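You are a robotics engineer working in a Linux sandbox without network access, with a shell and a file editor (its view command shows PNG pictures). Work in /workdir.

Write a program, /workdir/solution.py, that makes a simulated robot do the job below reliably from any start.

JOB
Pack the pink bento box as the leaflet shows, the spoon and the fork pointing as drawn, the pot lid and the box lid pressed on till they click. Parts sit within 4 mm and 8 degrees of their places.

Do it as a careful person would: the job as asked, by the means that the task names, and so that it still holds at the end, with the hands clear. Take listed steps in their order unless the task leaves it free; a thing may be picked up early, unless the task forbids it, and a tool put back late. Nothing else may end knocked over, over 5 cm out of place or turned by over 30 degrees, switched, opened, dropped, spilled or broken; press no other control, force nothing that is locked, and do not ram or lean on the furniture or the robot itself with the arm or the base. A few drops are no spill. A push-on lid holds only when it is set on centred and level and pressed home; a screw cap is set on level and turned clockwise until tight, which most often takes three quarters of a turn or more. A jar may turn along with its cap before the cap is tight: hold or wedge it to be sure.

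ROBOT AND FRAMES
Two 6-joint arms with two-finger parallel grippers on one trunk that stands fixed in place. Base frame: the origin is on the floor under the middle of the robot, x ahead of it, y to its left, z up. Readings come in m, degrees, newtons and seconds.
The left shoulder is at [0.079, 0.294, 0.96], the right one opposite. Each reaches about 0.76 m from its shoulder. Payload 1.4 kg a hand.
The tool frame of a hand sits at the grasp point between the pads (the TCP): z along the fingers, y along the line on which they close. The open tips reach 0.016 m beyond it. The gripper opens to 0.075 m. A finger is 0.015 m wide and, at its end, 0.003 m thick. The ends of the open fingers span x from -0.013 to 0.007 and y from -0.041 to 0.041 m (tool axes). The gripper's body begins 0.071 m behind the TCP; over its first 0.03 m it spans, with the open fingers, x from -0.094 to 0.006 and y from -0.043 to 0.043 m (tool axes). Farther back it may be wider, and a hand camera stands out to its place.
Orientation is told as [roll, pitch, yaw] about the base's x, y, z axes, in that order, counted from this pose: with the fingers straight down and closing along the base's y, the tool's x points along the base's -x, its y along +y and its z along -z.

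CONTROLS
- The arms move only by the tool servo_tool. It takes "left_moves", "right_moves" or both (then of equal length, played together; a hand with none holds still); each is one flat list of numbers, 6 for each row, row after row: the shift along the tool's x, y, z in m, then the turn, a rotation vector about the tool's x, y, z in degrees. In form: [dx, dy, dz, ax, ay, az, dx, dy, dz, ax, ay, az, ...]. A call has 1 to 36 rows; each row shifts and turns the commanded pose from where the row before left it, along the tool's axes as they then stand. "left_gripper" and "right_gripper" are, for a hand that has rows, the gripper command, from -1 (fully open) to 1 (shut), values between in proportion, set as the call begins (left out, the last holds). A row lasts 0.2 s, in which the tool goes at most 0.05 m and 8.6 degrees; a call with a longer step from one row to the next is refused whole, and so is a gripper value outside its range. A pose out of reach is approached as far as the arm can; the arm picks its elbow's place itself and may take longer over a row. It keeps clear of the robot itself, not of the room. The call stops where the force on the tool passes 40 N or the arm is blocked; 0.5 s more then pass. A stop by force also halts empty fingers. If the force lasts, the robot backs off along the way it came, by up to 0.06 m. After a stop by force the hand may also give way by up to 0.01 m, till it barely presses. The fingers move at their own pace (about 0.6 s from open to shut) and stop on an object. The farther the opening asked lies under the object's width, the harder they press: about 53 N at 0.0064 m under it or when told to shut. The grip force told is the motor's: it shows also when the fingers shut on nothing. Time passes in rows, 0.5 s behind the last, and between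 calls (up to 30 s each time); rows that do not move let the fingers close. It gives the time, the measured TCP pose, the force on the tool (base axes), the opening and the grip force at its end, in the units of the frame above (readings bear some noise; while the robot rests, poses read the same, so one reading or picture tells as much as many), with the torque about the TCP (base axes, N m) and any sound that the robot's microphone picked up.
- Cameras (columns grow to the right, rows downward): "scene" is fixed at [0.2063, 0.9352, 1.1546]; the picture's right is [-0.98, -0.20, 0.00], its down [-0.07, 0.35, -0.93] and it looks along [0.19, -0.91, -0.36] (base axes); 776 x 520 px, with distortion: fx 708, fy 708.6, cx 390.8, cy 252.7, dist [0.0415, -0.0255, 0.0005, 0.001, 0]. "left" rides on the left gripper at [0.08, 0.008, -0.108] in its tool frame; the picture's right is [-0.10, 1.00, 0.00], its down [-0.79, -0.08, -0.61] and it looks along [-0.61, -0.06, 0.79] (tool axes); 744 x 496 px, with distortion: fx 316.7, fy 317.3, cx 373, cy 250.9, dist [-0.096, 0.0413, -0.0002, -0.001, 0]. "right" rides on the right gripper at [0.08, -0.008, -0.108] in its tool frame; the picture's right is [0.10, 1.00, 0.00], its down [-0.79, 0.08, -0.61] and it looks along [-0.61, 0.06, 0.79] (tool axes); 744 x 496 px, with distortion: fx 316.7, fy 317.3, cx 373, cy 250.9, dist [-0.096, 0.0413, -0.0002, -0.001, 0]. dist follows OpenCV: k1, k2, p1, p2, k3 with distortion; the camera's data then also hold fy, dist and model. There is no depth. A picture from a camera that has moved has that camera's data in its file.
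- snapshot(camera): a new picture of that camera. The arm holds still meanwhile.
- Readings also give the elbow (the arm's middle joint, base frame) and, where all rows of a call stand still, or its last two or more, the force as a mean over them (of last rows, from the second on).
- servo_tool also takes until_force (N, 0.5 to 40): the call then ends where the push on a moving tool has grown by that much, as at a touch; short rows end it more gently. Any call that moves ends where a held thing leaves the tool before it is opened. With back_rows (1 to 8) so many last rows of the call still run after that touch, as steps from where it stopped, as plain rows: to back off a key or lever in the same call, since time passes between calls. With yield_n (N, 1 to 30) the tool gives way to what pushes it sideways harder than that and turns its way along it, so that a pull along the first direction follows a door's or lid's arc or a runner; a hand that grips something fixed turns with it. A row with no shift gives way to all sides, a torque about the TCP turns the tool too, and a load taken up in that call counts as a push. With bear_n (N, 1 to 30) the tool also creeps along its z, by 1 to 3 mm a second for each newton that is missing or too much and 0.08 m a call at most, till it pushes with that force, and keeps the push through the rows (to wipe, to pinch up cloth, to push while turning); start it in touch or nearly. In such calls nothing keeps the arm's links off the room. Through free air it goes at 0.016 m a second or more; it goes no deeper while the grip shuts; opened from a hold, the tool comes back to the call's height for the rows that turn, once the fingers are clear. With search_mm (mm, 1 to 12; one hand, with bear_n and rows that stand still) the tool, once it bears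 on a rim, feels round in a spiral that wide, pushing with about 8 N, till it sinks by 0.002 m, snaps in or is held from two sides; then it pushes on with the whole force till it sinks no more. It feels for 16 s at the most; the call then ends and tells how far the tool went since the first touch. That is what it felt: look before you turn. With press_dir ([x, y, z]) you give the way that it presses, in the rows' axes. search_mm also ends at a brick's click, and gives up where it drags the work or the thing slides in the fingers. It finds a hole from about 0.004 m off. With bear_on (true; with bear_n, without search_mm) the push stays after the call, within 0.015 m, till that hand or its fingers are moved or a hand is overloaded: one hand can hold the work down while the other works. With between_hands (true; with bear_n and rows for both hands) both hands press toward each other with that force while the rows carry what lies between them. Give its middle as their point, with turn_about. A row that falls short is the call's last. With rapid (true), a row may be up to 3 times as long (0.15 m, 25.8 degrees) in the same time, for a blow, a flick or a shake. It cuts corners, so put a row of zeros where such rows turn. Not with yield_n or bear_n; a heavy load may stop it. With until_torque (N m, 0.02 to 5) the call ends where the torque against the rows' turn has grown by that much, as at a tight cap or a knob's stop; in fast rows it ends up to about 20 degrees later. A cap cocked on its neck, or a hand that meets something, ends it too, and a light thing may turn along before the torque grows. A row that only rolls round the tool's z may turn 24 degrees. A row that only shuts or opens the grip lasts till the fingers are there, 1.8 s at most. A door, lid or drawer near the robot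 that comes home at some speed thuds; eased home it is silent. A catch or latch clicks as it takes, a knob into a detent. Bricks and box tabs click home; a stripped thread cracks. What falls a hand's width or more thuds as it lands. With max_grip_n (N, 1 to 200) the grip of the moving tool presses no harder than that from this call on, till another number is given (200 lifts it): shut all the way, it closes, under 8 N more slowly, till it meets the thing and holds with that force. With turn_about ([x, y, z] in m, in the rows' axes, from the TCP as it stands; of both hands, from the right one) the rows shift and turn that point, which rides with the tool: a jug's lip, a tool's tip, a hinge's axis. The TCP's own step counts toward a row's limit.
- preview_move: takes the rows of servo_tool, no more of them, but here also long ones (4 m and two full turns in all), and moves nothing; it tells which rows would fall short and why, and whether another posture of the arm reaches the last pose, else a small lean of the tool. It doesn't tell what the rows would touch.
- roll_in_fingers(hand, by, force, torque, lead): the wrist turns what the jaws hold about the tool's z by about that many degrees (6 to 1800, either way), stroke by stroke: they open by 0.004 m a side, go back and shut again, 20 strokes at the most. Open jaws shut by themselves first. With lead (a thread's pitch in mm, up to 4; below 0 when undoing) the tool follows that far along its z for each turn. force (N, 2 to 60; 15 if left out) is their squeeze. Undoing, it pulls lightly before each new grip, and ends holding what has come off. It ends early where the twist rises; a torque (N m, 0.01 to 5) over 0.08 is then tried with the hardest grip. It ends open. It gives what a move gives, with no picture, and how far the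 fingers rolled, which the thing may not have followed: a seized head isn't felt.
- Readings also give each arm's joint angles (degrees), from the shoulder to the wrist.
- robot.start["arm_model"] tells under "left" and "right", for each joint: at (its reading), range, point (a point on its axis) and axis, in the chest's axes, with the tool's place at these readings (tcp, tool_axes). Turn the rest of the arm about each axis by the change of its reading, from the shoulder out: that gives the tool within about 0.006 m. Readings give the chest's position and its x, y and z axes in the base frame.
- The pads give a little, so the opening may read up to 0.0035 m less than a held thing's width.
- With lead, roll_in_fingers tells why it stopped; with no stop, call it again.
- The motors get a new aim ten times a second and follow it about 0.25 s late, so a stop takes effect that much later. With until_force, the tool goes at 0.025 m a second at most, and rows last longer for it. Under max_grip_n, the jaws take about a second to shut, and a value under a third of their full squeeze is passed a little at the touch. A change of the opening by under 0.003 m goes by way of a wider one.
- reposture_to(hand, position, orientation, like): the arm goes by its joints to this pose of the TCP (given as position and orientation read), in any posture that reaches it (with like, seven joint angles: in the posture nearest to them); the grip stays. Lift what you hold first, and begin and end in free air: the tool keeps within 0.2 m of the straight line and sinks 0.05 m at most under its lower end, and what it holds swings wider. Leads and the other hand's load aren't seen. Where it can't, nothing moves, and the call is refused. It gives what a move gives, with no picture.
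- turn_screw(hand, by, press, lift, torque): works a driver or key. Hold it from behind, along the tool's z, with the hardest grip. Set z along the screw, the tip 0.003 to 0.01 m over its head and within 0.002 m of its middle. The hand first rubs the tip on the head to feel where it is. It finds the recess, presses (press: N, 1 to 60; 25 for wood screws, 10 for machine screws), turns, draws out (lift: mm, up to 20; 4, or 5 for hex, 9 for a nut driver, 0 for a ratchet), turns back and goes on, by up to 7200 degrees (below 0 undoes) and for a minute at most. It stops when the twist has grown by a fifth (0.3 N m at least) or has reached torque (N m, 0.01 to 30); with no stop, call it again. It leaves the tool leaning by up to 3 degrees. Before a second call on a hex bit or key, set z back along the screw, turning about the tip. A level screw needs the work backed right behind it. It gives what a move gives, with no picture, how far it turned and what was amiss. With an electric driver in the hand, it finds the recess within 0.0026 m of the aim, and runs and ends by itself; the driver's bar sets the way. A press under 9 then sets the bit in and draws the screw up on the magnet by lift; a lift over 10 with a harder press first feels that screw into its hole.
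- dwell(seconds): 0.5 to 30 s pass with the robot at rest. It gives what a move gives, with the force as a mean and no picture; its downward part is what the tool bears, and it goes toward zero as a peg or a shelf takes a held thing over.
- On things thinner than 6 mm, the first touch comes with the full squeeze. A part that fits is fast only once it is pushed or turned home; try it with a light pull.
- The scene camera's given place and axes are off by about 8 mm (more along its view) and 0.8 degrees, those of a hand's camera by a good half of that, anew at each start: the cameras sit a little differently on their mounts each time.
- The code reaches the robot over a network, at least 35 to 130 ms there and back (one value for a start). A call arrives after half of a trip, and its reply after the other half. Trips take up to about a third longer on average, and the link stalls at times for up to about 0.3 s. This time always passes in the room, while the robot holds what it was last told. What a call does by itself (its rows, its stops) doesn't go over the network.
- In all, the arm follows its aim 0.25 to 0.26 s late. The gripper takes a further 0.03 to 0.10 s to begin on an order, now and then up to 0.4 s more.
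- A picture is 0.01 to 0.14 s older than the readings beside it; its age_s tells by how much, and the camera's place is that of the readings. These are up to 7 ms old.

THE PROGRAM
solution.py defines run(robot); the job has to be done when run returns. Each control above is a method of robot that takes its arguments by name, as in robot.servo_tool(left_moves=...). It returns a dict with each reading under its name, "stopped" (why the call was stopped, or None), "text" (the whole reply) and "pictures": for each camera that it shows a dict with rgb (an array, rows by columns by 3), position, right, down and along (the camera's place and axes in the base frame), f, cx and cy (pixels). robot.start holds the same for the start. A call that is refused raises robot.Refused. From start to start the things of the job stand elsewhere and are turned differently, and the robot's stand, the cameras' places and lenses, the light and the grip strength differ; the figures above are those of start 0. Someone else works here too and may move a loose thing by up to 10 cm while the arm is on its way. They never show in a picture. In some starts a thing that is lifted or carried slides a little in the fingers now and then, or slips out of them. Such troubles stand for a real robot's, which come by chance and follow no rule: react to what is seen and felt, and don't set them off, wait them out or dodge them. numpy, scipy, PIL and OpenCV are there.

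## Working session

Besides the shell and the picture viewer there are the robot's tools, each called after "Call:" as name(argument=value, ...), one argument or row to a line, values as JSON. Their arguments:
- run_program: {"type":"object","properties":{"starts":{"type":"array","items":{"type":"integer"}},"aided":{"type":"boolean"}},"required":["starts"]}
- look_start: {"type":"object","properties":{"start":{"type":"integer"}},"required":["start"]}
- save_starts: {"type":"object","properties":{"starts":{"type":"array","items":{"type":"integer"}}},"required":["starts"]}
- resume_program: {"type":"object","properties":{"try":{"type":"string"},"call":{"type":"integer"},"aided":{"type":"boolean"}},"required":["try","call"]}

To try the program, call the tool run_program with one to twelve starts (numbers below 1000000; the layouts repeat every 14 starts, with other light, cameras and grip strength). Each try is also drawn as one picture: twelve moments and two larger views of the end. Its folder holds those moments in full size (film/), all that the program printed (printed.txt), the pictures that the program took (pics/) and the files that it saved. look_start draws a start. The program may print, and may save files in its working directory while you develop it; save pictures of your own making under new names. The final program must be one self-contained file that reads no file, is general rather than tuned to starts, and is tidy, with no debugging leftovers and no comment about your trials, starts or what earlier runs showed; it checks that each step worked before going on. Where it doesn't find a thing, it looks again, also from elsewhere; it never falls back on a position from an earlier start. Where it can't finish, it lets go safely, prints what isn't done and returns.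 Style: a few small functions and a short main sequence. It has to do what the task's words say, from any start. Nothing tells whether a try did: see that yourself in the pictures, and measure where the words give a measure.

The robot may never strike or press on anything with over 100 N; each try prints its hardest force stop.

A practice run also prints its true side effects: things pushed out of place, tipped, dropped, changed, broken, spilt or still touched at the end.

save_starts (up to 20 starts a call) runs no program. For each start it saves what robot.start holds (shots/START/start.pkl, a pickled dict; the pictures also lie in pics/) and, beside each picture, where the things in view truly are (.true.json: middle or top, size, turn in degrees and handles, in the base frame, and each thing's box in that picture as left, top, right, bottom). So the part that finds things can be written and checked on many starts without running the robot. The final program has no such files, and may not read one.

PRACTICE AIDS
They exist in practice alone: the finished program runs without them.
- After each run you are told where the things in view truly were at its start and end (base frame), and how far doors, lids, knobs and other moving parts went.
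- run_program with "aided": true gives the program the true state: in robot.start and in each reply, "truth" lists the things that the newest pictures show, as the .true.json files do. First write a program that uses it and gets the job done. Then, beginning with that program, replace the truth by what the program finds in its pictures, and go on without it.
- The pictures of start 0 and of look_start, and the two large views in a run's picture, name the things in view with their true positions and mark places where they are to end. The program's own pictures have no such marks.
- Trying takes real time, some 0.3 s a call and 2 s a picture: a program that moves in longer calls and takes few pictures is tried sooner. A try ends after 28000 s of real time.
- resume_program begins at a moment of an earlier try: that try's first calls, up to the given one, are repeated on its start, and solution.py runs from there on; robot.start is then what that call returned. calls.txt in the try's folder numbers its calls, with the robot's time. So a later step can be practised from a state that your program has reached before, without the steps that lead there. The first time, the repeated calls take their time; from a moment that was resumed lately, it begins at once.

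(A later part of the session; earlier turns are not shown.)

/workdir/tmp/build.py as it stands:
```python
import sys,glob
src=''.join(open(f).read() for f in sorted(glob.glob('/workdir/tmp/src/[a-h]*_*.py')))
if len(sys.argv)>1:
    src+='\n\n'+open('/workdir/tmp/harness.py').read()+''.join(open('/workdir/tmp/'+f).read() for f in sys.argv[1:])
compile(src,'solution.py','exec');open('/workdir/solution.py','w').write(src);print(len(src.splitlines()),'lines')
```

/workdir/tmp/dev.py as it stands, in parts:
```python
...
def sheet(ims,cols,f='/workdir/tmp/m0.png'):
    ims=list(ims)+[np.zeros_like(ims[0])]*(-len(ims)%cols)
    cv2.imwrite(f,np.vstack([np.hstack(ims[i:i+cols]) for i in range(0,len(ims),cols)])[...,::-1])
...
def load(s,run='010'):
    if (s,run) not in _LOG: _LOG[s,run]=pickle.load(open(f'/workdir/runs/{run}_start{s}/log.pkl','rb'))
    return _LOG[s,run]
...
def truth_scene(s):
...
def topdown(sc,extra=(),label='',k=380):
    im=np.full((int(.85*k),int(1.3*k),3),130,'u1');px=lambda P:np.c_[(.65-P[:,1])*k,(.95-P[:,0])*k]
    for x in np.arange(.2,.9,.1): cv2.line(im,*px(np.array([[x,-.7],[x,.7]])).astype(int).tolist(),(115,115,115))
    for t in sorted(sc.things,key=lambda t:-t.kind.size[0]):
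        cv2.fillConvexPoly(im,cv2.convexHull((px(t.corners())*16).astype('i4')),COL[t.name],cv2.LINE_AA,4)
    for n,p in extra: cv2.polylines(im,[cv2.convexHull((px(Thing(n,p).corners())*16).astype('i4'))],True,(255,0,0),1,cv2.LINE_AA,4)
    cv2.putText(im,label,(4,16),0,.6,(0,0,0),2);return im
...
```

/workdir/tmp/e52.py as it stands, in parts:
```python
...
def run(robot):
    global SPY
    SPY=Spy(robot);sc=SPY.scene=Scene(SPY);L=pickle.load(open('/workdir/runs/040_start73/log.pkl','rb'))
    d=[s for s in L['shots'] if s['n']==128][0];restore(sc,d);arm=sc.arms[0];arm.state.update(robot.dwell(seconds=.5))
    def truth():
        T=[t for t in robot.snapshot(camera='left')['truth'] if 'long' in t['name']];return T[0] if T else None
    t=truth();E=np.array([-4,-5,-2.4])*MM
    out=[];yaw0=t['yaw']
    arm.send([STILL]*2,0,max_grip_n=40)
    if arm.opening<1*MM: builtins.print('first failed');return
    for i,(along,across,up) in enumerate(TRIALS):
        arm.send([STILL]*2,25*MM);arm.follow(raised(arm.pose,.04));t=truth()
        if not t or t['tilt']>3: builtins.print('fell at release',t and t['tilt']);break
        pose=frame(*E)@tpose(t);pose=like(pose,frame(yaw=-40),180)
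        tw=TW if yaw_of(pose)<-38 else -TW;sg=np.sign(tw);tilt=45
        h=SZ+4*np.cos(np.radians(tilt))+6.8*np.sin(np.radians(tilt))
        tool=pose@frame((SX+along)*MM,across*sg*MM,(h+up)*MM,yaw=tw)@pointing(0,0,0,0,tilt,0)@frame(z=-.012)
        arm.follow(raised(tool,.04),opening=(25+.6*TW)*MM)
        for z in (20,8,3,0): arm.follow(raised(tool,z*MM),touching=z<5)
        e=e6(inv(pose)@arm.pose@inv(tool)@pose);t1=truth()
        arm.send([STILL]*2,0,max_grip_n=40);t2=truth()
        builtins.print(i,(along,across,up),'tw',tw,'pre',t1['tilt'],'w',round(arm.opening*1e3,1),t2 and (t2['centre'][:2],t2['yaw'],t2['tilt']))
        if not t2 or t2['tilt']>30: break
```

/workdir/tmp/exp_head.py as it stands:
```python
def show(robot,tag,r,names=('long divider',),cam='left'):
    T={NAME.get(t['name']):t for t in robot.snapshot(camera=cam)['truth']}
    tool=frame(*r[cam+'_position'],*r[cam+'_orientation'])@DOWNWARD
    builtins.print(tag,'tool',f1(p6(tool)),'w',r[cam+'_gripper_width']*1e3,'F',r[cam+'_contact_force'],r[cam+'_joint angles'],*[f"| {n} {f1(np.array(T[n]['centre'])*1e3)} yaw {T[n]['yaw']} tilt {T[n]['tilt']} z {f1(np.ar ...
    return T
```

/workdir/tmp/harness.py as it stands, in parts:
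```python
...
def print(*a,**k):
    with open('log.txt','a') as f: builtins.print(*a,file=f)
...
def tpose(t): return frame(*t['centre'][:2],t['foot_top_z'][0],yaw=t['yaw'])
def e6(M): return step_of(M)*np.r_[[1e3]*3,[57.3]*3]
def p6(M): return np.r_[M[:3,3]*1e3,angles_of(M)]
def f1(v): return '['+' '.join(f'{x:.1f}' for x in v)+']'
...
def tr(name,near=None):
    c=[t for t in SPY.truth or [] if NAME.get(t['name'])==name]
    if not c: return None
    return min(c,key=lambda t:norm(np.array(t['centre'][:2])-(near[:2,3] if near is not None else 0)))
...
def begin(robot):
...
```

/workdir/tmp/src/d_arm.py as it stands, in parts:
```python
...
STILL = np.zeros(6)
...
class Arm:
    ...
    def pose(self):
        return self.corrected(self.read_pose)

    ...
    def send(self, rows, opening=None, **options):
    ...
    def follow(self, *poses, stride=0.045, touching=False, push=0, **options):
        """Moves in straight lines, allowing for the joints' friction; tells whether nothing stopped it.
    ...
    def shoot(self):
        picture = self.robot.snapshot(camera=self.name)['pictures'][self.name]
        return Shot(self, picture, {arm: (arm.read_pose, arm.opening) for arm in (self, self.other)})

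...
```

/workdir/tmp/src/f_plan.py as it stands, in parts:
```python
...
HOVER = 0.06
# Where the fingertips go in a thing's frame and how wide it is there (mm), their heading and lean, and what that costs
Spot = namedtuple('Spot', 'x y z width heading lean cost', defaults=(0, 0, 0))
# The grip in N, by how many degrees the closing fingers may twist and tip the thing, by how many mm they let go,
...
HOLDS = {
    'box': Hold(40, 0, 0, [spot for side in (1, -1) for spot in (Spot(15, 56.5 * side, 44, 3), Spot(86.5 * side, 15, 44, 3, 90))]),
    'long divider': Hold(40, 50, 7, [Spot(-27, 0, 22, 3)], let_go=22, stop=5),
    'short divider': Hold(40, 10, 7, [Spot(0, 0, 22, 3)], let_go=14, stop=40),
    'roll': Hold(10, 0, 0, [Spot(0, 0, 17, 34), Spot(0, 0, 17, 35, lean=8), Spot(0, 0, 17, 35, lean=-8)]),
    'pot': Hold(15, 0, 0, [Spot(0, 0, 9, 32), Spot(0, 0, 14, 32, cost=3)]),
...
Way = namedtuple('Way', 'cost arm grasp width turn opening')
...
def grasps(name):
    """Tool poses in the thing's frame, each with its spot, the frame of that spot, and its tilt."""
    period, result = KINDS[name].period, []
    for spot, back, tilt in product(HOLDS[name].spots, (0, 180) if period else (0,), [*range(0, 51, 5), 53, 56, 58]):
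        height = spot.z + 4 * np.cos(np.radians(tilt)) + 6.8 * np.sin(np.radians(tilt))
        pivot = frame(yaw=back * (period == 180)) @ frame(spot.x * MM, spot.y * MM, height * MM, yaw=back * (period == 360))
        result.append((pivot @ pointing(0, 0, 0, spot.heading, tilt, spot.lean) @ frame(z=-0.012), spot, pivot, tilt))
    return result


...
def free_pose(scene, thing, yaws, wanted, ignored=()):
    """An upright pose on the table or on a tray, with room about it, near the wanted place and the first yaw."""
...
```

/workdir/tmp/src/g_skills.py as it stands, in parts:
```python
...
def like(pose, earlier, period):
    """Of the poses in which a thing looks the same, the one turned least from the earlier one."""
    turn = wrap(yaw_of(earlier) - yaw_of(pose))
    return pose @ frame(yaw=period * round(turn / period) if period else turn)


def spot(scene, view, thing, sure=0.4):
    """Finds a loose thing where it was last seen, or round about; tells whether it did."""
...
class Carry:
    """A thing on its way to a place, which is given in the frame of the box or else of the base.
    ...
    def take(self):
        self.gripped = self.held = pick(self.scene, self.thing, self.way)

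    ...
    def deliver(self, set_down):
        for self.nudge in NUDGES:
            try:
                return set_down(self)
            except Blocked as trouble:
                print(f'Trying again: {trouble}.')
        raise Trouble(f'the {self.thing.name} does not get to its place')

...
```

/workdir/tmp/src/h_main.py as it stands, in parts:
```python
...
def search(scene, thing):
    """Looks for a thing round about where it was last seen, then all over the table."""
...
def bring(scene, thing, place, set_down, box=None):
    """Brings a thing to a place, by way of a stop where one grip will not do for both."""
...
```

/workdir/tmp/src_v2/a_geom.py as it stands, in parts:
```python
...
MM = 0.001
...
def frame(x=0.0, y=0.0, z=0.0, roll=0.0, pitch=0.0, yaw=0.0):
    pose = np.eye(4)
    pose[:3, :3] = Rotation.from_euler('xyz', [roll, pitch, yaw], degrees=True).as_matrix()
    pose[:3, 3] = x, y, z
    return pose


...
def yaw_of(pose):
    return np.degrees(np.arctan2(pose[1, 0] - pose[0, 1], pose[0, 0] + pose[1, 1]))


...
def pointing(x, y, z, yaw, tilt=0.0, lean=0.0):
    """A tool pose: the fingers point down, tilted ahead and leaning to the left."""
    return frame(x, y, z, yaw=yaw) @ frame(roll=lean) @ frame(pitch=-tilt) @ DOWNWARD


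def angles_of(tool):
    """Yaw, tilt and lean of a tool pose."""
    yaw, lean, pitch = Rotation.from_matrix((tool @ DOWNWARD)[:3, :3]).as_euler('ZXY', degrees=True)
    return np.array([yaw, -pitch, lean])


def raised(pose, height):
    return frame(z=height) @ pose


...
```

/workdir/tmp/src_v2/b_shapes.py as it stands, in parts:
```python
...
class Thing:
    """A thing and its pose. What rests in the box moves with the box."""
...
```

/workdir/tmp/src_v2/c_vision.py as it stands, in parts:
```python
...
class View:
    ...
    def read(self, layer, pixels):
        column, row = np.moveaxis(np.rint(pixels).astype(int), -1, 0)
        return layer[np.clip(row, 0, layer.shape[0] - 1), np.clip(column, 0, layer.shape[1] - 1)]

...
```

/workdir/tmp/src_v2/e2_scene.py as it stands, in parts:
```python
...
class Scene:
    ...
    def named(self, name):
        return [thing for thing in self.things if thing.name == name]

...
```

Call:
resume_program(
  try="040_start73",
  call=130,
  aided=true,
)

```text
start 73: the program ran to its end; ended at 238 s after 7 calls; force stops 0; side effects: none; picture: runs/045_start73/film.png
truly, at the start (base frame, m): pink bento box middle [0.501, -0.09, 0.774], turned 147.0 degrees; long white divider middle [0.669, 0.192, 0.763], turned -99.0 degrees; short teal divider middle [0.586, 0.117, 0.767], turned -90.0 degrees; rice roll middle [0.506, 0.292, 0.763], turned -135.0 degrees; rice roll middle [0.568, 0.394, 0.759], turned 82.0 degrees; rice roll middle [0.506, 0.161, 0.763], turned 174.0 degrees; rice roll middle [0.322, 0.362, 0.759], turned 5.0 degrees; yellow fluted cup middle [0.534, 0.088, 0.76], turned -55.0 degrees; cherry tomato middle [0.341, -0.141, 0.757], turned 115.0 degrees; white sauce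 pot middle [0.495, 0.371, 0.755], turned -154.0 degrees; cream cutlery deck middle [0.398, -0.317, 0.757], turned -90.0 degrees; blue baby spoon middle [0.398, -0.443, 0.755], turned -180.0 degrees; orange baby fork middle [0.634, -0.481, 0.751], turned -159.0 degrees; green pot lid middle [0.405, 0.364, 0.753], turned -154.0 degrees; teal bento lid middle [0.544, -0.317, 0.762], turned -90.0 degrees; blue tray middle [0.471, 0.185, 0.752], turned -90.0 degrees
truly, at the end (base frame, m): pink bento box middle [0.413, -0.055, 0.774], turned -180.0 degrees; long white divider middle [0.679, 0.188, 0.75], turned -61.0 degrees; short teal divider middle [0.586, 0.117, 0.767], turned -90.0 degrees; rice roll middle [0.506, 0.292, 0.763], turned -135.0 degrees; rice roll middle [0.568, 0.394, 0.759], turned 82.0 degrees; rice roll middle [0.506, 0.161, 0.763], turned 174.0 degrees; rice roll middle [0.322, 0.362, 0.759], turned 5.0 degrees; yellow fluted cup middle [0.534, 0.088, 0.76], turned -55.0 degrees; cherry tomato middle [0.417, 0.249, 0.761], turned -144.0 degrees; white sauce pot middle [0.495, 0.371, 0.755], turned -154.0 degrees; cream cutlery deck middle [0.398, -0.317, 0.757], turned -90.0 degrees; blue baby spoon middle [0.398, -0.443, 0.755], turned -180.0 degrees; orange baby fork middle [0.634, -0.481, 0.751], turned -159.0 degrees; green pot lid middle [0.405, 0.364, 0.753], turned -154.0 degrees; teal bento lid middle [0.544, -0.317, 0.762], turned -90.0 degrees; blue tray middle [0.471, 0.185, 0.752], turned -90.0 degrees
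fell at release 90
```

```bash
cd /workdir/tmp; python - <<'E'
s=open('e52.tmpl').read()
s=s.replace("        arm.send([STILL]*2,25*MM);arm.follow(raised(arm.pose,.04));t=truth()\n",
"""        y,ti,le=angles_of(arm.pose);p=pointing(*arm.pose[:3,3],y,ti,0)
        if abs(le)>2: arm.follow(raised(p,.008));arm.follow(raised(p,.003));arm.follow(raised(p,.0),touching=True)
        arm.send([STILL],8*MM);arm.send([STILL]*2,25*MM);arm.follow(raised(arm.pose,.04));t=truth()
""")
open('e52.tmpl','w').write(s)
T=[(0,0,0),(0,3,0),(0,-3,0),(-4,0,2),(4,0,2),(-4,3,2),(-4,-3,2),(0,6,0),(0,-6,0),(4,5,2),(4,-5,2),(-4,6,3),(-4,-6,3),(0,0,4)]
open('e52.py','w').write(open('e52.tmpl').read()%f'-27,22,40,{T}')
open('e53.py','w').write(open('e52.tmpl').read()%f'-20,10,40,{T}')
E
python build.py exp_head.py e52.py
```

```text
1681 lines
```

Call:
resume_program(
  try="040_start73",
  call=130,
  aided=true,
)

```text
start 73: the program ran to its end; ended at 254 s after 16 calls; force stops 0; side effects: none; picture: runs/046_start73/film.png
truly, at the start (base frame, m): pink bento box middle [0.501, -0.09, 0.774], turned 147.0 degrees; long white divider middle [0.669, 0.192, 0.763], turned -99.0 degrees; short teal divider middle [0.586, 0.117, 0.767], turned -90.0 degrees; rice roll middle [0.506, 0.292, 0.763], turned -135.0 degrees; rice roll middle [0.568, 0.394, 0.759], turned 82.0 degrees; rice roll middle [0.506, 0.161, 0.763], turned 174.0 degrees; rice roll middle [0.322, 0.362, 0.759], turned 5.0 degrees; yellow fluted cup middle [0.534, 0.088, 0.76], turned -55.0 degrees; cherry tomato middle [0.341, -0.141, 0.757], turned 115.0 degrees; white sauce pot middle [0.495, 0.371, 0.755], turned -154.0 degrees; cream cutlery deck middle [0.398, -0.317, 0.757], turned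 -90.0 degrees; blue baby spoon middle [0.398, -0.443, 0.755], turned -180.0 degrees; orange baby fork middle [0.634, -0.481, 0.751], turned -159.0 degrees; green pot lid middle [0.405, 0.364, 0.753], turned -154.0 degrees; teal bento lid middle [0.544, -0.317, 0.762], turned -90.0 degrees; blue tray middle [0.471, 0.185, 0.752], turned -90.0 degrees
truly, at the end (base frame, m): pink bento box middle [0.413, -0.055, 0.774], turned -180.0 degrees; long white divider middle [0.692, 0.185, 0.75], turned -90.0 degrees; short teal divider middle [0.586, 0.117, 0.767], turned -90.0 degrees; rice roll middle [0.506, 0.292, 0.763], turned -135.0 degrees; rice roll middle [0.568, 0.394, 0.759], turned 82.0 degrees; rice roll middle [0.506, 0.161, 0.763], turned 174.0 degrees; rice roll middle [0.322, 0.362, 0.759], turned 5.0 degrees; yellow fluted cup middle [0.534, 0.088, 0.76], turned -55.0 degrees; cherry tomato middle [0.417, 0.249, 0.761], turned -144.0 degrees; white sauce pot middle [0.495, 0.371, 0.755], turned -154.0 degrees; cream cutlery deck middle [0.398, -0.317, 0.757], turned -90.0 degrees; blue baby spoon middle [0.398, -0.443, 0.755], turned -180.0 degrees; orange baby fork middle [0.634, -0.481, 0.751], turned -159.0 degrees; green pot lid middle [0.405, 0.364, 0.753], turned -154.0 degrees; teal bento lid middle [0.544, -0.317, 0.762], turned -90.0 degrees; blue tray middle [0.471, 0.185, 0.752], turned -90.0 degrees
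fell at release 90
```

```bash
cd /workdir/runs/046_start73; tail -18 calls.txt | cut -c1-220; ls pics | head; cat log.txt
```

```text
129 229.6 s servo_tool
130 230.6 s servo_tool
131 231.6 s dwell
132 231.7 s snapshot
133 234.6 s servo_tool
134 240.4 s servo_tool
135 241.1 s servo_tool
136 241.9 s servo_tool
137 243.1 s servo_tool
138 243.8 s servo_tool
139 244.6 s servo_tool
140 245.3 s servo_tool
141 247.1 s servo_tool
142 248.3 s servo_tool
143 249.4 s servo_tool
144 252.8 s servo_tool
145 253.5 s servo_tool
146 253.6 s snapshot
159_left.json
159_left.png
174_left.json
174_left.pngcat: log.txt: No such file or directory
```

View /workdir/runs/046_start73/film.png

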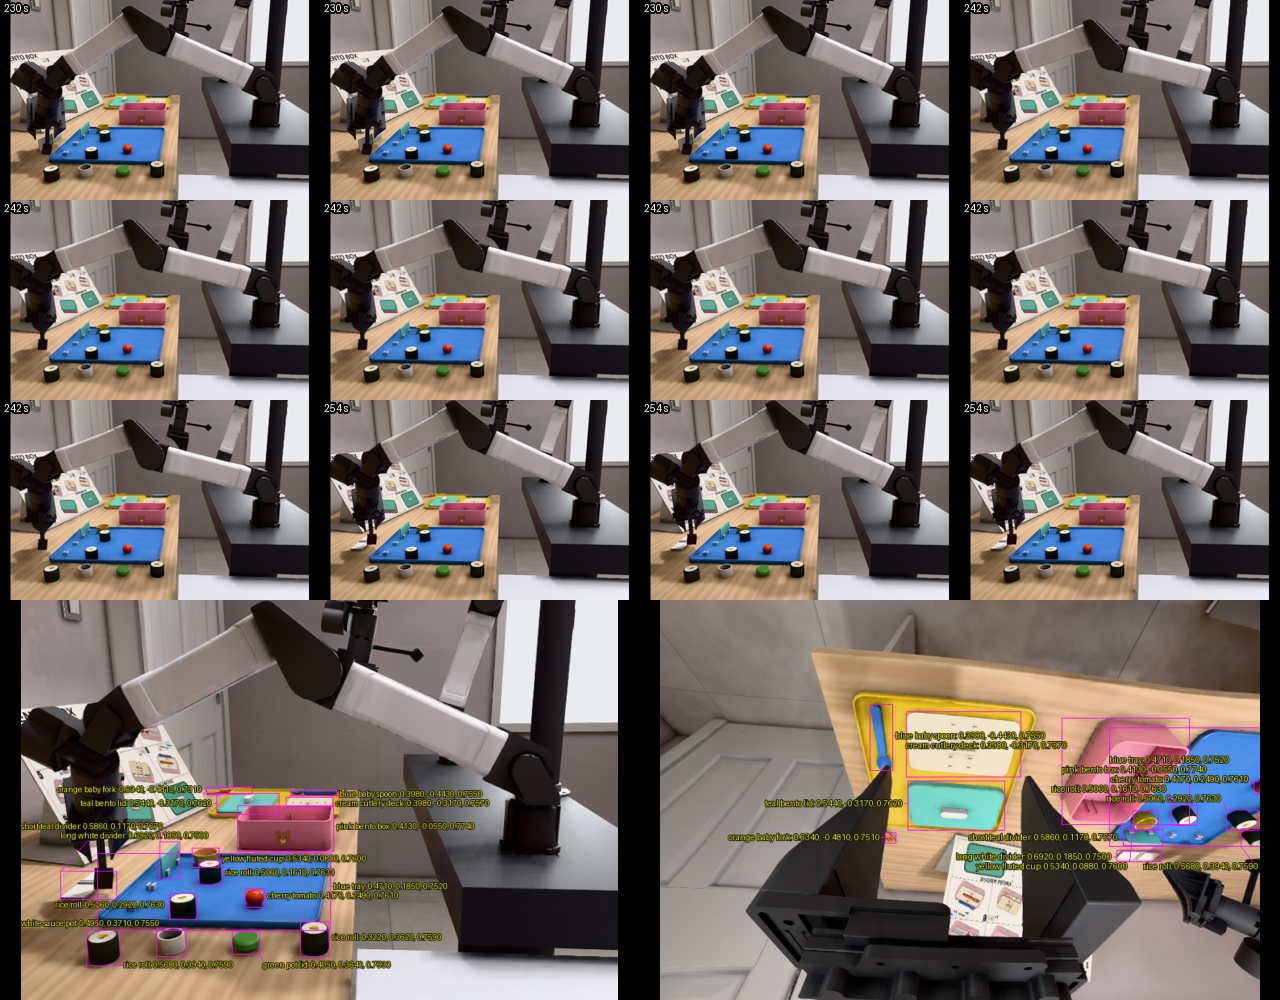

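```bash
cd /workdir/runs; grep -n "plan long" -A22 040_start87/log.txt | cut -c1-200 | head -50
```

```text
31:  plan long divider left 10.7 [666. 225. 782. -58.  50.   7.] b37 -> 1.7 [409. 144. 786.  45.  50.   0.] b97 STOP
32-   [86] fit long divider 0.92/1.00 moved [-2.9 -4.0 -2.2 0.2 -0.2 0.1] true [-4.1 -2.5 -2.2 0.2 -0.2 0.7] tilt 0
33-   [88] fit long divider 0.86/0.87 moved [-1.9 -0.6 -2.6 0.2 -0.0 -0.6] true [-6.0 -3.1 -4.8 0.4 -0.2 0.1] tilt 0
34-   [92] fit long divider 0.53/0.88 moved [1.5 -0.6 1.0 0.7 0.1 -0.2] true [-4.6 -3.7 -3.8 1.2 -0.1 -0.1] tilt 0
35-   [92] fit long divider 0.35/1.00 moved [1.5 1.6 -0.3 0.0 0.0 -8.8] true [13.0 -43.7 -5.0 -0.0 0.0 48.2] tilt 0
36-   [92] fit long divider 0.30/1.00 moved [-0.3 -2.4 -2.0 0.5 -0.1 3.2] true [39.1 -14.5 -6.8 0.5 0.1 48.2] tilt 0
37-   [92] fit long divider 0.24/1.00 moved [-0.2 7.0 0.0 0.0 -0.0 2.8] true [-37.5 -99.8 -4.8 0.0 0.0 47.8] tilt 0
38-   [95] gripped w 2.3 slid [0.3 -0.0 -1.0 -0.0 0.0 0.0]
39-   [99] look 0.66,0.66,0.66/0.77 [-0.5 0.7 0.3 1.1 -0.1 0.6] true [15.9 2.0 -0.5 0.5 0.2 -1.2] tilt 1 off [2.2 -0.7 33.5 -0.2 -0.5 -1.2] F [-0.4 1.6 0.2] w 2.3
40-   [100] go z25.0 x0.0 off [-0.4 0.1 25.6 0.3 -0.0 0.0] F [-1.4 2.3 0.8] w 2.3
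41-   [101] go z25.0 x0.0 off [1.0 0.2 25.8 0.0 -0.3 0.1] F [1.5 -0.3 -1.1] w 2.3
42-   [102] go z25.0 x0.0 off [-0.1 0.5 24.9 0.2 -0.1 -0.2] F [1.7 -0.9 -0.7] w 2.3
43-   [103] look 0.69,0.69,0.69/0.77 [-0.0 -0.0 0.0 -0.0 0.1 -0.0] true [15.3 2.1 -0.1 -0.1 0.2 -1.1] tilt 1 off [-0.1 0.5 24.9 0.2 -0.1 -0.1] F [1.7 -0.9 -0.7] w 2.3
44-   [104] go z19.0 x0.0 off [0.3 0.7 21.5 0.0 -0.2 0.2] F [0.4 0.0 0.0] w 2.3
45-   [105] go z13.0 off [0.1 -0.2 13.8 -0.1 -0.1 0.1] F [-0.5 0.1 0.1] w 2.3
46-   [106] go z8.0 off [0.8 -0.1 8.8 -0.1 -0.3 0.1] F [0.3 0.3 0.2] w 2.3
47-   [107] goT z2.0 off [0.3 -0.8 2.2 -0.0 0.0 -0.2] F [0.9 -1.2 0.8] w 2.3
48:  plan long divider left 0.1 [413. 148. 788.  45.  20.   0.] b88 -> 0.9 [415. -24. 788. -90.  20.   0.] b58 
49-   [113] fit long divider 0.68/1.00 moved [-18.1 0.2 -1.7 0.5 -0.1 1.2] true [-2.5 1.7 -1.7 0.5 -0.1 0.2] tilt 0
50-   [115] fit long divider 0.75/1.00 moved [0.0 -0.8 -0.0 0.0 0.0 -0.4] true [-2.5 0.8 -1.7 0.5 -0.1 -0.2] tilt 0
51-   [119] fit long divider 0.78/1.00 moved [0.0 0.1 -0.0 -0.1 0.0 0.0] true [-2.5 0.9 -1.7 0.5 -0.1 -0.2] tilt 0
52-   [122] gripped w 2.3 slid [-0.1 0.0 1.4 -0.0 -0.1 -0.0]
53-   [127] fit box 0.92/0.90 moved [3.8 2.6 0.9 0.9 -0.3 -0.3] true [3.8 2.6 0.9 0.9 -0.3 -0.3] tilt 0
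54-   [127] look 0.96,0.96,0.96/0.42 [0.6 -0.2 0.1 -0.1 -0.1 -0.2] true [-3.0 -4.0 71.0] yaw 29.0 tilt 1 off [-5.3 -1.1 70.6 -0.8 0.6 28.9] F [0.3 -0.2 1.6] w 2.3
55-   [128] go z64.0 yaw28.0 off [1.9 -3.3 57.4 -0.7 -0.1 27.8] F [1.0 0.1 -0.6] w 2.3
56-   [129] go z58.0 yaw28.0 off [-3.1 3.3 61.0 0.9 0.4 27.9] F [0.3 -1.1 0.2] w 2.3
57-   [130] go z46.0 yaw28.0 off [1.0 0.2 48.5 0.1 0.1 27.7] F [-0.9 0.7 0.0] w 2.3
58-   [131] goT z45.0 yaw12.0 off [1.7 0.3 43.8 -0.2 -0.3 11.9] F [-3.5 3.2 0.3] w 2.3
59-   [132] goT z45.0 off [2.7 0.7 44.4 -0.1 -0.1 -0.2] F [-1.3 -0.2 -0.1] w 2.3
60-   [133] go z46.0 x0.0 y0.7 r0.0 off [2.1 0.2 44.4 -0.2 -0.1 -0.1] F [-2.3 1.5 -0.5] w 2.3
61-   [134] fit box 0.84/0.91 moved [-2.2 -2.2 -0.1 0.0 -0.3 0.0] true [1.6 1.4 0.8 0.9 -0.7 -0.3] tilt 0
62-   [134] look 0.74,0.74,0.74/0.36 [-0.7 0.1 -0.2 0.1 0.1 0.1] true [5.0 0.0 46.0] yaw 0.0 tilt 0 off [4.6 2.9 44.8 -0.2 0.2 -0.3] F [-2.3 1.5 -0.5] w 2.3
63-   [135] go z42.0 x0.0 y2.9 r0.0 off [0.7 3.1 42.0 -0.1 -0.3 -0.2] F [-2.5 1.9 0.0] w 2.3
64-   [136] go z39.0 x0.0 y2.9 r0.0 off [0.3 3.6 39.3 0.1 0.1 -0.0] F [1.7 -1.4 0.4] w 2.3
65-   [137] goT z27.0 x0.0 y2.9 r0.0 off [-1.1 3.9 30.2 0.2 0.2 -0.0] F [0.5 0.9 0.0] w 2.3
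66-   [138] goT z17.0 x-1.1 y3.9 r0.0 off [-0.7 4.8 16.9 -0.0 -0.1 -0.1] F [-0.2 -0.4 0.7] w 2.3
67-   [139] goT z7.0 x-0.7 y4.8 r0.0 off [-1.4 4.4 8.7 -0.0 -0.0 -0.1] F [0.7 -0.6 0.5] w 2.3
68-   [140] fit box 0.70/0.86 moved [-1.0 0.7 0.4 0.3 -0.6 -1.0] true [1.6 1.1 1.1 1.2 -1.3 -1.3] tilt 0
69-   [140] look 0.64,0.64,0.64/0.05 [0.0 0.0 -0.0 -0.0 0.0 0.1] true [0.0 0.0 10.0] yaw 0.0 tilt 0 off [-0.4 3.8 8.3 -0.4 0.7 0.9] F [0.7 -0.6 0.5] w 2.3
70-   [141] goT z-3.0 x-0.4 y3.8 r0.0 off [0.1 2.9 -2.0 -0.3 -0.0 0.2] F [-3.0 1.1 1.8] w 2.3
```

```bash
cd /workdir/tmp; cat ed.py; cp -r src src_v3; python - <<'E'
from ed import *
import re
p='src/f_plan.py';s=open(p).read()
s=s.replace("""# Where the fingertips go in a thing's frame and how wide it is there (mm), their heading and lean, and what that costs
Spot = namedtuple('Spot', 'x y z width heading lean cost', defaults=(0, 0, 0))""",
"""# Where the fingertips go in a thing's frame and how wide it is there (mm), their heading and lean, what that costs,
# and how many mm they go ahead for each degree of tilt, so that the pads stay on the same stretch of an upper edge
Spot = namedtuple('Spot', 'x y z width heading lean cost ahead', defaults=(0, 0, 0, 0))""")
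s=s.replace("[Spot(-27, 0, 22, 3)]","[Spot(-26, 0, 22, 3, ahead=0.22)]")
s=s.replace("""        result.append((pivot @ pointing(0, 0, 0, spot.heading, tilt, spot.lean) @ frame(z=-0.012), spot, pivot, tilt))""",
"""        tips = pointing(spot.ahead * (tilt - 20) * MM, 0, 0, spot.heading, tilt, spot.lean)
        result.append((pivot @ tips @ frame(z=-0.012), spot, pivot, tilt))""")
open(p,'w').write(s)
E
cat > e54.tmpl <<'E'
SPOT,TRIALS=%s
def run(robot):
    sc,ex=begin(robot)
    try:
        th=sc.named('long divider')[0];arm=sc.arms[0]
        HOLDS['long divider']=HOLDS['long divider']._replace(spots=[Spot(-26,0,22,3,ahead=.22)])
        p=free_pose(sc,Thing('box',np.eye(4)),[0],(0.5,0.3),[th]);p=frame(*p[:3,3],yaw=20);builtins.print('at',f1(p6(p)))
        bring(sc,th,p,lay)
        HOLDS['long divider']=HOLDS['long divider']._replace(spots=[SPOT]);grasps.cache_clear()
        for i,(tilt,tw,roll,along,across,up) in enumerate(TRIALS):
            search(sc,th);th.pose=like(th.pose,np.eye(4),180);sg=-1 if i%%2==0 else 1
            g,_,pivot,_=[x for x in grasps(th.name) if x[3]==tilt][0]
            turn=pivot@frame(along*MM,across*sg*MM,up*MM)@frame(roll=roll*sg,yaw=tw*sg)@inv(pivot)
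            way=Way(0,arm,g,3*MM,turn,(25+.6*tw)*MM);c=Carry(sc,th,way,frame(*p[:3,3],yaw=tw*sg/2))
            try: c.take()
            except Trouble as t: builtins.print(i,t)
            if c.held is not None:
                c.arm.shoot();t=tr(th.name);e=e6(inv(like(tpose(t),arm.pose@c.held,180))@arm.pose@c.held)
                builtins.print(i,(tilt,tw*sg,roll,along,across,up),'w',round(arm.opening*1e3,1),'off',f1(e[:3]),'tilt',t['tilt'])
                c.deliver(lay)
            arm.shoot();t=tr(th.name)
            if t and t['tilt']>30: builtins.print(i,'FELL');break
    except Exception: builtins.print('FAIL',traceback.format_exc()[-500:])
E
python - <<'E'
T=[(50,40,r,a,c,u) for r,a,c,u in [(7,0,0,-3),(-7,0,0,-3),(7,-3,0,-3),(-7,-3,0,-3),(7,3,0,0),(-7,3,0,0),(7,0,3,-3),(7,0,-3,-3),(-7,0,3,2),(-7,0,-3,2)]]+[(50,50,7,0,0,-3),(50,50,-7,0,0,-3),(56,50,7,0,0,0),(56,50,-7,0,0,0)]
open('e54.py','w').write(open('e54.tmpl').read()%f'Spot(-26,0,22,3,ahead=.22),{T}')
open('e55.py','w').write(open('e54.tmpl').read()%f'Spot(-27,0,22,3),{T}')
E
grep -n "==" ../runs/040_start8[589]/log.txt | grep "step 0"; grep "plan long" ../runs/040_start*/log.txt | cut -c1-170; python build.py e54.py
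```

```text
def sub(f,a,b,count=1):
    f='/workdir/tmp/'+(f if '/' in f or not f[1:3].count('_') else 'src/'+f)
    s=open(f).read();assert a in s,(f,a);assert count!=1 or s.count(a)==1,('many',f,a);open(f,'w').write(s.replace(a,b))
def between(f,a,b,new):
    f='/workdir/tmp/'+(f if '/' in f or not f[1:3].count('_') else 'src/'+f)
    s=open(f).read();i=s.index(a);j=s.index(b,i+1) if b else len(s);open(f,'w').write(s[:i]+new+s[j:])
../runs/040_start85/log.txt:44:== step 0 long divider call 110 t=180 cpu=64
../runs/040_start88/log.txt:42:== step 0 long divider call 107 t=177 cpu=64
../runs/040_start89/log.txt:36:== step 0 long divider call 90 t=162 cpu=57
../runs/040_start73/log.txt:  plan long divider left 10.9 [668. 224. 782. -59.  50.   7.] b36 -> 1.7 [409. 139. 786.  45.  50.   0.] b96 STOP
../runs/040_start73/log.txt:  plan long divider left 9.1 [689. 223. 782. -51.  53.   7.] b36 -> 2.0 [409. 139. 786.  45.  53.   0.] b96 STOP
../runs/040_start73/log.txt:  plan long divider left 9.0 [689. 226. 782. -37.  53.   0.] b41 -> 2.0 [409. 139. 786.  45.  53.   0.] b96 STOP
../runs/040_start73/log.txt:  plan long divider left 12.5 [689. 217. 783. -27.  45.   7.] b38 -> 1.2 [410. 185. 787. -45.  45.   0.] b124 STOP
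../runs/040_start73/log.txt:  plan long divider left 12.2 [694. 218. 782. -48.  53.   7.] b36 -> 2.0 [409. 139. 786.  45.  53.   0.] b96 STOP
../runs/040_start73/log.txt:  plan long divider left 12.0 [687. 230. 782. -37.  50.   0.] b37 -> 1.7 [409. 139. 786.  45.  50.   0.] b96 STOP
../runs/040_start73/log.txt:  plan long divider left 15.9 [691. 217. 783. -28.  45.   7.] b36 -> 1.2 [410. 185. 787. -45.  45.   0.] b124 STOP
../runs/040_start73/log.txt:  plan long divider left 13.5 [711. 211. 775. -39.  52.   8.] b31 -> 1.7 [409. 139. 786.  45.  50.   0.] b96 STOP
../runs/040_start74/log.txt:  plan long divider left 14.3 [688. 441. 781. -34.  58.   7.] b35 -> 2.8 [384. 181. 781. -45.  58.   0.] b141 STOP
../runs/040_start74/log.txt:  plan long divider left 0.0 [388. 177. 784. -45.  20.   0.] b108 -> 0.1 [420.  76. 788. -90.  20.   0.] b81 
../runs/040_start85/log.txt:  plan long divider left 5.6 [671. 327. 784.  46.  35.  -7.] b38 -> 3.6 [410.  79. 788. -90.  35.   0.] b99 
../runs/040_start87/log.txt:  plan long divider left 10.7 [666. 225. 782. -58.  50.   7.] b37 -> 1.7 [409. 144. 786.  45.  50.   0.] b97 STOP
../runs/040_start87/log.txt:  plan long divider left 0.1 [413. 148. 788.  45.  20.   0.] b88 -> 0.9 [415. -24. 788. -90.  20.   0.] b58 
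../runs/040_start88/log.txt:  plan long divider left 14.3 [688. 440. 781. -34.  58.   7.] b36 -> 2.8 [384. 181. 781. -45.  58.   0.] b141 STOP
../runs/040_start88/log.txt:  plan long divider left 0.0 [388. 177. 784. -45.  20.   0.] b108 -> 0.1 [420.  76. 788. -90.  20.   0.] b81 
../runs/040_start89/log.txt:  plan long divider left 2.8 [477. 199. 788.  78.  20.   0.] b74 -> 1.1 [445. -24. 788. -90.  20.   0.] b54 
1675 lines
```

Call:
resume_program(
  try="040_start89",
  call=90,
  aided=true,
)

```text
start 89: the program ran to its end; ended at 217 s after 42 calls; force stops 0; side effects: none; picture: runs/047_start89/film.png
truly, at the start (base frame, m): pink bento box middle [0.577, -0.098, 0.774], turned 85.0 degrees; long white divider middle [0.473, 0.227, 0.767], turned 98.0 degrees; short teal divider middle [0.636, 0.117, 0.767], turned -90.0 degrees; rice roll middle [0.417, -0.123, 0.759], turned -88.0 degrees; rice roll middle [0.55, 0.379, 0.759], turned -174.0 degrees; rice roll middle [0.538, 0.192, 0.763], turned 104.0 degrees; rice roll middle [0.401, 0.279, 0.763], turned -15.0 degrees; yellow fluted cup middle [0.697, 0.175, 0.756], turned -135.0 degrees; cherry tomato middle [0.72, 0.257, 0.757], turned -133.0 degrees; white sauce pot middle [0.344, 0.075, 0.755], turned 170.0 degrees; cream cutlery deck middle [0.448, -0.317, 0.757], turned -90.0 degrees; blue baby spoon middle [0.448, -0.443, 0.755], turned -180.0 degrees; orange baby fork middle [0.594, -0.443, 0.755], turned -180.0 degrees; green pot lid middle [0.501, 0.071, 0.758], turned -69.0 degrees; teal bento lid middle [0.594, -0.317, 0.762], turned -90.0 degrees; yellow tray middle [0.521, -0.345, 0.751], turned -90.0 degrees
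truly, at the end (base frame, m): pink bento box middle [0.446, -0.057, 0.774], turned -180.0 degrees; long white divider middle [0.505, 0.275, 0.754], turned 14.0 degrees; short teal divider middle [0.636, 0.117, 0.767], turned -90.0 degrees; rice roll middle [0.437, 0.252, 0.763], turned -17.0 degrees; rice roll middle [0.55, 0.379, 0.759], turned -174.0 degrees; rice roll middle [0.538, 0.192, 0.763], turned 104.0 degrees; rice roll middle [0.401, 0.279, 0.763], turned -15.0 degrees; yellow fluted cup middle [0.697, 0.175, 0.756], turned -135.0 degrees; cherry tomato middle [0.72, 0.257, 0.757], turned -133.0 degrees; white sauce pot middle [0.344, 0.075, 0.755], turned 170.0 degrees; cream cutlery deck middle [0.448, -0.317, 0.757], turned -90.0 degrees; blue baby spoon middle [0.448, -0.443, 0.755], turned -180.0 degrees; orange baby fork middle [0.594, -0.443, 0.755], turned -180.0 degrees; green pot lid middle [0.501, 0.071, 0.758], turned -69.0 degrees; teal bento lid middle [0.594, -0.317, 0.762], turned -90.0 degrees; blue tray middle [0.521, 0.185, 0.752], turned -90.0 degrees
at [500.0 300.0 749.0 20.0 -180.0 0.0]
0 the long divider is not where it was
0 FELL
```

```bash
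cd /workdir/tmp; python build.py e55.py
```

```text
1675 lines
```

Call:
resume_program(
  try="040_start89",
  call=90,
  aided=true,
)

```text
start 89: the program ran to its end; ended at 219 s after 43 calls; force stops 0; side effects: none; picture: runs/048_start89/film.png
truly, at the start (base frame, m): pink bento box middle [0.577, -0.098, 0.774], turned 85.0 degrees; long white divider middle [0.473, 0.227, 0.767], turned 98.0 degrees; short teal divider middle [0.636, 0.117, 0.767], turned -90.0 degrees; rice roll middle [0.417, -0.123, 0.759], turned -88.0 degrees; rice roll middle [0.55, 0.379, 0.759], turned -174.0 degrees; rice roll middle [0.538, 0.192, 0.763], turned 104.0 degrees; rice roll middle [0.401, 0.279, 0.763], turned -15.0 degrees; yellow fluted cup middle [0.697, 0.175, 0.756], turned -135.0 degrees; cherry tomato middle [0.72, 0.257, 0.757], turned -133.0 degrees; white sauce pot middle [0.344, 0.075, 0.755], turned 170.0 degrees; cream cutlery deck middle [0.448, -0.317, 0.757], turned -90.0 degrees; blue baby spoon middle [0.448, -0.443, 0.755], turned -180.0 degrees; orange baby fork middle [0.594, -0.443, 0.755], turned -180.0 degrees; green pot lid middle [0.501, 0.071, 0.758], turned -69.0 degrees; teal bento lid middle [0.594, -0.317, 0.762], turned -90.0 degrees; yellow tray middle [0.521, -0.345, 0.751], turned -90.0 degrees
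truly, at the end (base frame, m): pink bento box middle [0.446, -0.057, 0.774], turned -180.0 degrees; long white divider middle [0.507, 0.279, 0.754], turned 17.0 degrees; short teal divider middle [0.636, 0.117, 0.767], turned -90.0 degrees; rice roll middle [0.438, 0.252, 0.763], turned -17.0 degrees; rice roll middle [0.55, 0.379, 0.759], turned -174.0 degrees; rice roll middle [0.538, 0.192, 0.763], turned 104.0 degrees; rice roll middle [0.401, 0.279, 0.763], turned -15.0 degrees; yellow fluted cup middle [0.697, 0.175, 0.756], turned -135.0 degrees; cherry tomato middle [0.72, 0.257, 0.757], turned -133.0 degrees; white sauce pot middle [0.344, 0.075, 0.755], turned 170.0 degrees; cream cutlery deck middle [0.448, -0.317, 0.757], turned -90.0 degrees; blue baby spoon middle [0.448, -0.443, 0.755], turned -180.0 degrees; orange baby fork middle [0.594, -0.443, 0.755], turned -180.0 degrees; green pot lid middle [0.501, 0.071, 0.758], turned -69.0 degrees; teal bento lid middle [0.594, -0.317, 0.762], turned -90.0 degrees; blue tray middle [0.521, 0.185, 0.752], turned -90.0 degrees
at [500.0 300.0 749.0 20.0 -180.0 0.0]
0 the long divider is not where it was
0 FELL
```

```bash
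cd /workdir/runs; cut -c1-200 047_start89/log.txt | head -40; cd ../tmp; cat > q50.py <<'E'
from dev import *
sheet([topdown(truth_scene(s),label=str(s),k=300) for s in range(14)],5)
E
python q50.py
```

```text
resumed /workdir/runs/040_start89/cp_90.pkl 162.5 162.5
  plan long divider left 2.2 [478. 200. 788.  88.  10.   0.] b75 -> 0.1 [472. 290. 788.  20.  10.   0.] b81 
   [93] fit long divider 0.84/0.93 moved [-1.7 -1.6 -1.7 -0.3 -0.0 -0.2] true [1.1 -2.9 -1.7 -0.3 -0.0 0.1] tilt 0
   [95] fit long divider 0.68/1.00 moved [0.0 1.8 0.0 0.1 -0.0 0.2] true [1.1 -1.1 -1.7 -0.1 -0.0 0.4] tilt 0
   [99] fit long divider 0.73/1.00 moved [0.0 -0.8 0.0 0.1 0.0 -0.5] true [1.1 -2.0 -1.7 -0.1 -0.0 -0.1] tilt 0
   [102] gripped w 2.2 slid [-0.7 0.0 0.6 0.0 -0.1 0.0]
   [106] look 0.91,0.91,0.91/0.31 [-2.0 -0.2 -0.9 0.2 -0.1 0.2] true [4.6 2.1 -2.5 -0.4 -0.4 0.1] tilt 1 off [2.6 -0.5 33.5 -0.2 -0.5 0.1] F [-0.3 -0.7 1.5] w 2.2
   [107] go z25.0 x0.0 off [1.2 -0.0 26.2 -0.1 -0.3 -0.1] F [-1.2 0.0 0.6] w 2.2
   [108] go z25.0 x0.0 off [-2.9 -0.8 24.5 -0.1 0.6 0.1] F [-1.3 0.5 -0.1] w 2.2
   [109] go z25.0 x0.0 off [1.9 0.4 25.8 0.1 -0.4 -0.3] F [-0.7 -0.2 -0.3] w 2.2
   [110] look 0.89,0.89,0.89/0.31 [-0.0 -0.0 -0.0 0.0 -0.0 0.0] true [5.2 2.7 -2.2 -0.1 -0.4 -0.3] tilt 1 off [2.0 0.4 25.8 0.0 -0.4 -0.3] F [-0.7 -0.2 -0.3] w 2.2
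   [111] go z19.0 x0.0 off [1.4 -1.5 17.9 0.0 -0.3 -0.2] F [-2.0 0.5 0.3] w 2.2
   [112] go z13.0 off [0.5 0.2 13.5 -0.0 -0.2 0.0] F [-0.7 0.2 0.9] w 2.2
   [113] go z8.0 off [-1.5 -0.6 7.7 -0.0 0.5 -0.0] F [-1.7 0.3 0.5] w 2.2
   [114] goT z2.0 off [1.2 0.4 4.2 0.0 -0.0 0.0] F [0.4 -1.0 4.8] w 2.2
   [115] goT z2.0 off [2.7 0.1 4.4 -0.1 -0.4 -0.0] F [2.1 -0.3 2.6] w 2.2
   [116] go z6.0 off [2.3 0.3 5.2 -0.0 -0.4 0.1] F [0.9 -0.8 -0.3] w 2.2
   [117] goT z2.0 off [2.0 -0.1 4.2 0.0 -0.3 0.0] F [-0.5 0.2 1.8] w 2.2
   [118] goT z2.0 off [2.2 0.4 4.2 -0.1 -0.3 0.1] F [0.2 0.1 2.1] w 2.2
   [119] go z6.0 off [-0.4 0.7 5.6 -0.0 0.1 0.2] F [1.7 -0.1 -0.5] w 2.2
   [120] goT z2.0 off [0.2 0.1 4.1 -0.1 0.0 0.0] F [-1.0 0.6 0.2] w 2.2
   [121] goT z2.0 off [0.3 0.4 4.0 0.1 -0.0 0.1] F [-2.0 0.5 0.8] w 2.2
   [127] fit long divider 0.41/1.00 moved [-0.0 -7.6 0.0 -0.0 -0.0 -6.0] true [2.0 17.9 0.0 -0.0 -0.0 -0.0] tilt 90
   [127] fit long divider 0.46/0.84 moved [-1.7 -2.0 -0.1 -0.0 0.0 2.0] true [-20.6 -3.5 -0.1 -0.0 0.0 0.0] tilt 90
   [127] fit long divider 0.42/1.00 moved [-10.7 1.3 -0.5 0.1 0.0 1.9] true [4.9 17.8 -0.5 0.1 0.0 -0.1] tilt 90
   [127] fit long divider 0.01/0.41 moved [0.0 4.4 0.1 -0.0 0.0 -0.0] true [78.8 76.1 0.1 -0.0 0.0 -8.0] tilt 90
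   [129] fit long divider 0.37/1.00 moved [0.1 -7.2 1.5 0.0 -0.0 -0.1] true [2.1 10.7 1.5 0.0 -0.0 -0.1] tilt 90
   [131] fit long divider 0.34/0.73 moved [0.5 -11.8 -8.0 -0.9 -0.0 -4.6] true [2.5 6.1 -8.0 -0.9 -0.0 -4.6] tilt 90
   [131] fit long divider 0.41/0.54 moved [-12.8 0.4 -2.7 -0.1 0.1 -0.5] true [-39.6 16.4 -2.7 -0.1 0.1 -2.5] tilt 90
```

View /workdir/tmp/m0.png

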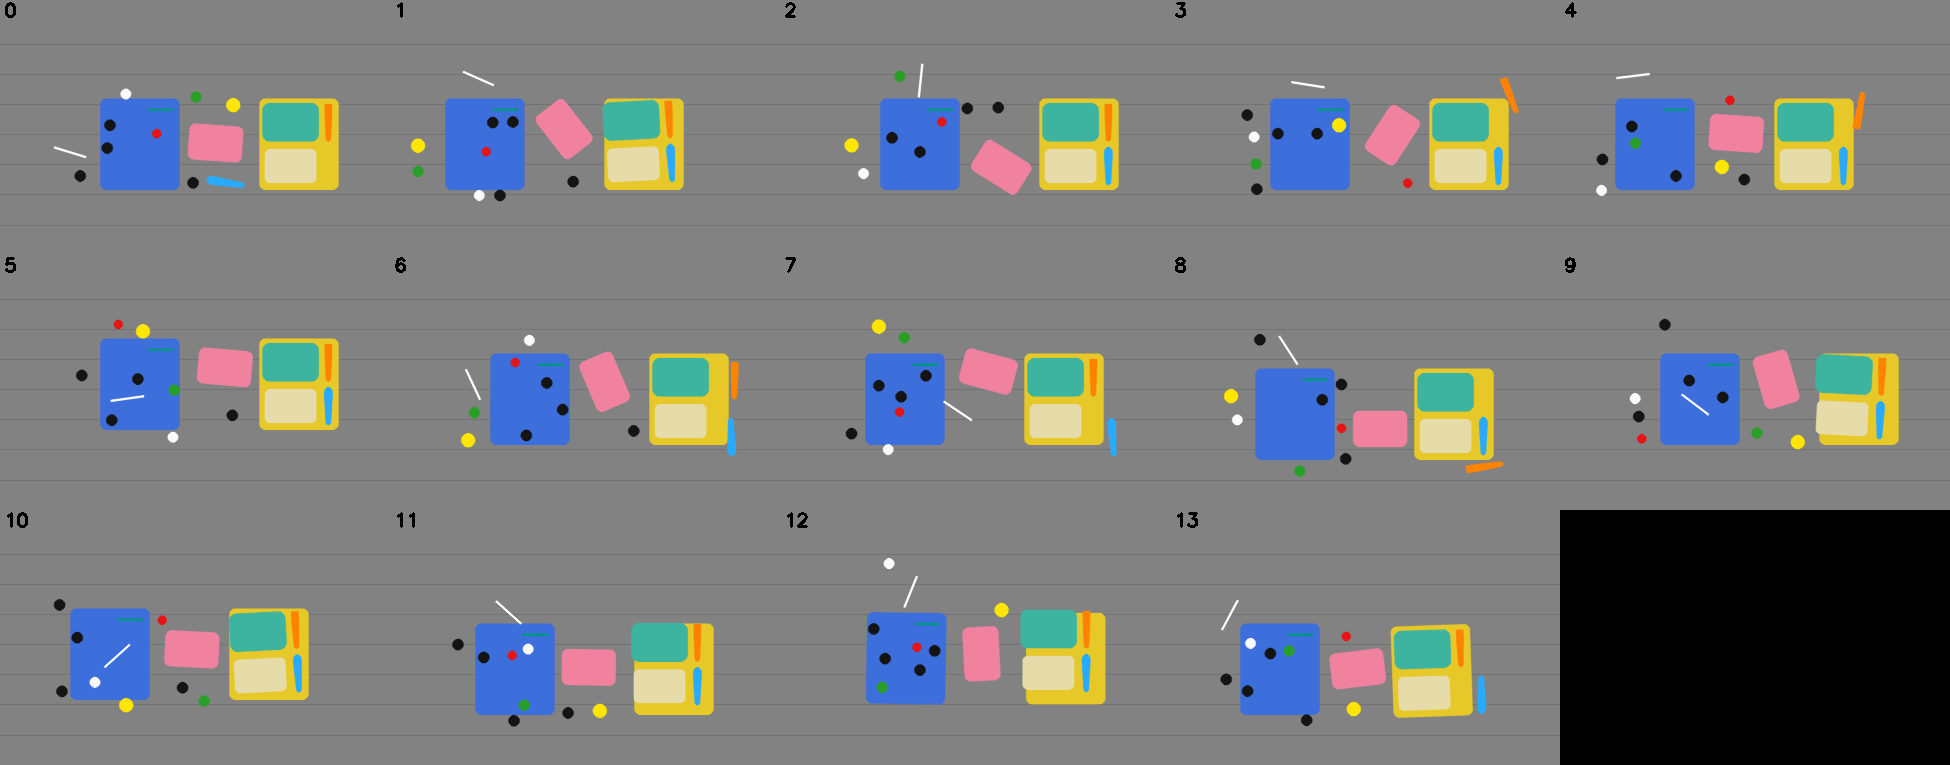

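```bash
cd /workdir/tmp; python - <<'E'
from dev import *
d=pickle.load(open('/workdir/runs/040_start88/cp_107.pkl','rb'))
for n,p in d['things']: print(n,(p[:3,3]*1e3).round(),round(yaw_of(p)))
E
sed -i 's/p=free_pose(sc,Thing(.box.,np.eye(4)),\[0\],(0.5,0.3),\[th\]);p=frame(\*p\[:3,3\],yaw=20)/p=sc.standing(frame(.475,.235,.75,yaw=20))/' e54.tmpl e54.py e55.py; grep -n "standing" e54.py | cut -c1-120; python build.py e54.py
```

```text
leaflet [662. -52. 745.] -90
blue tray [471. 336. 745.] 90
yellow tray [ 470. -198.  745.] 90
box [420.  45. 745.] 180
lid [ 544. -169.  749.] 89
deck [ 398. -169.  749.] 90
roll [435. 265. 749.] 0
roll [366. 267. 749.] 0
roll [533. 414. 749.] 0
roll [421. 512. 745.] 0
tomato [617.  84. 745.] 0
cup [420. 335. 749.] -6
short divider [589. 270. 749.] 90
pot lid [476. 401. 749.] 0
fork [ 582. -348.  745.] -10
spoon [ 398. -296.  749.] 180
pot [316. 514. 745.] 0
long divider [700. 408. 745.] 96
7:        p=sc.standing(frame(.475,.235,.75,yaw=20));builtins.print('at',f1(p6(p)))
1675 lines
```

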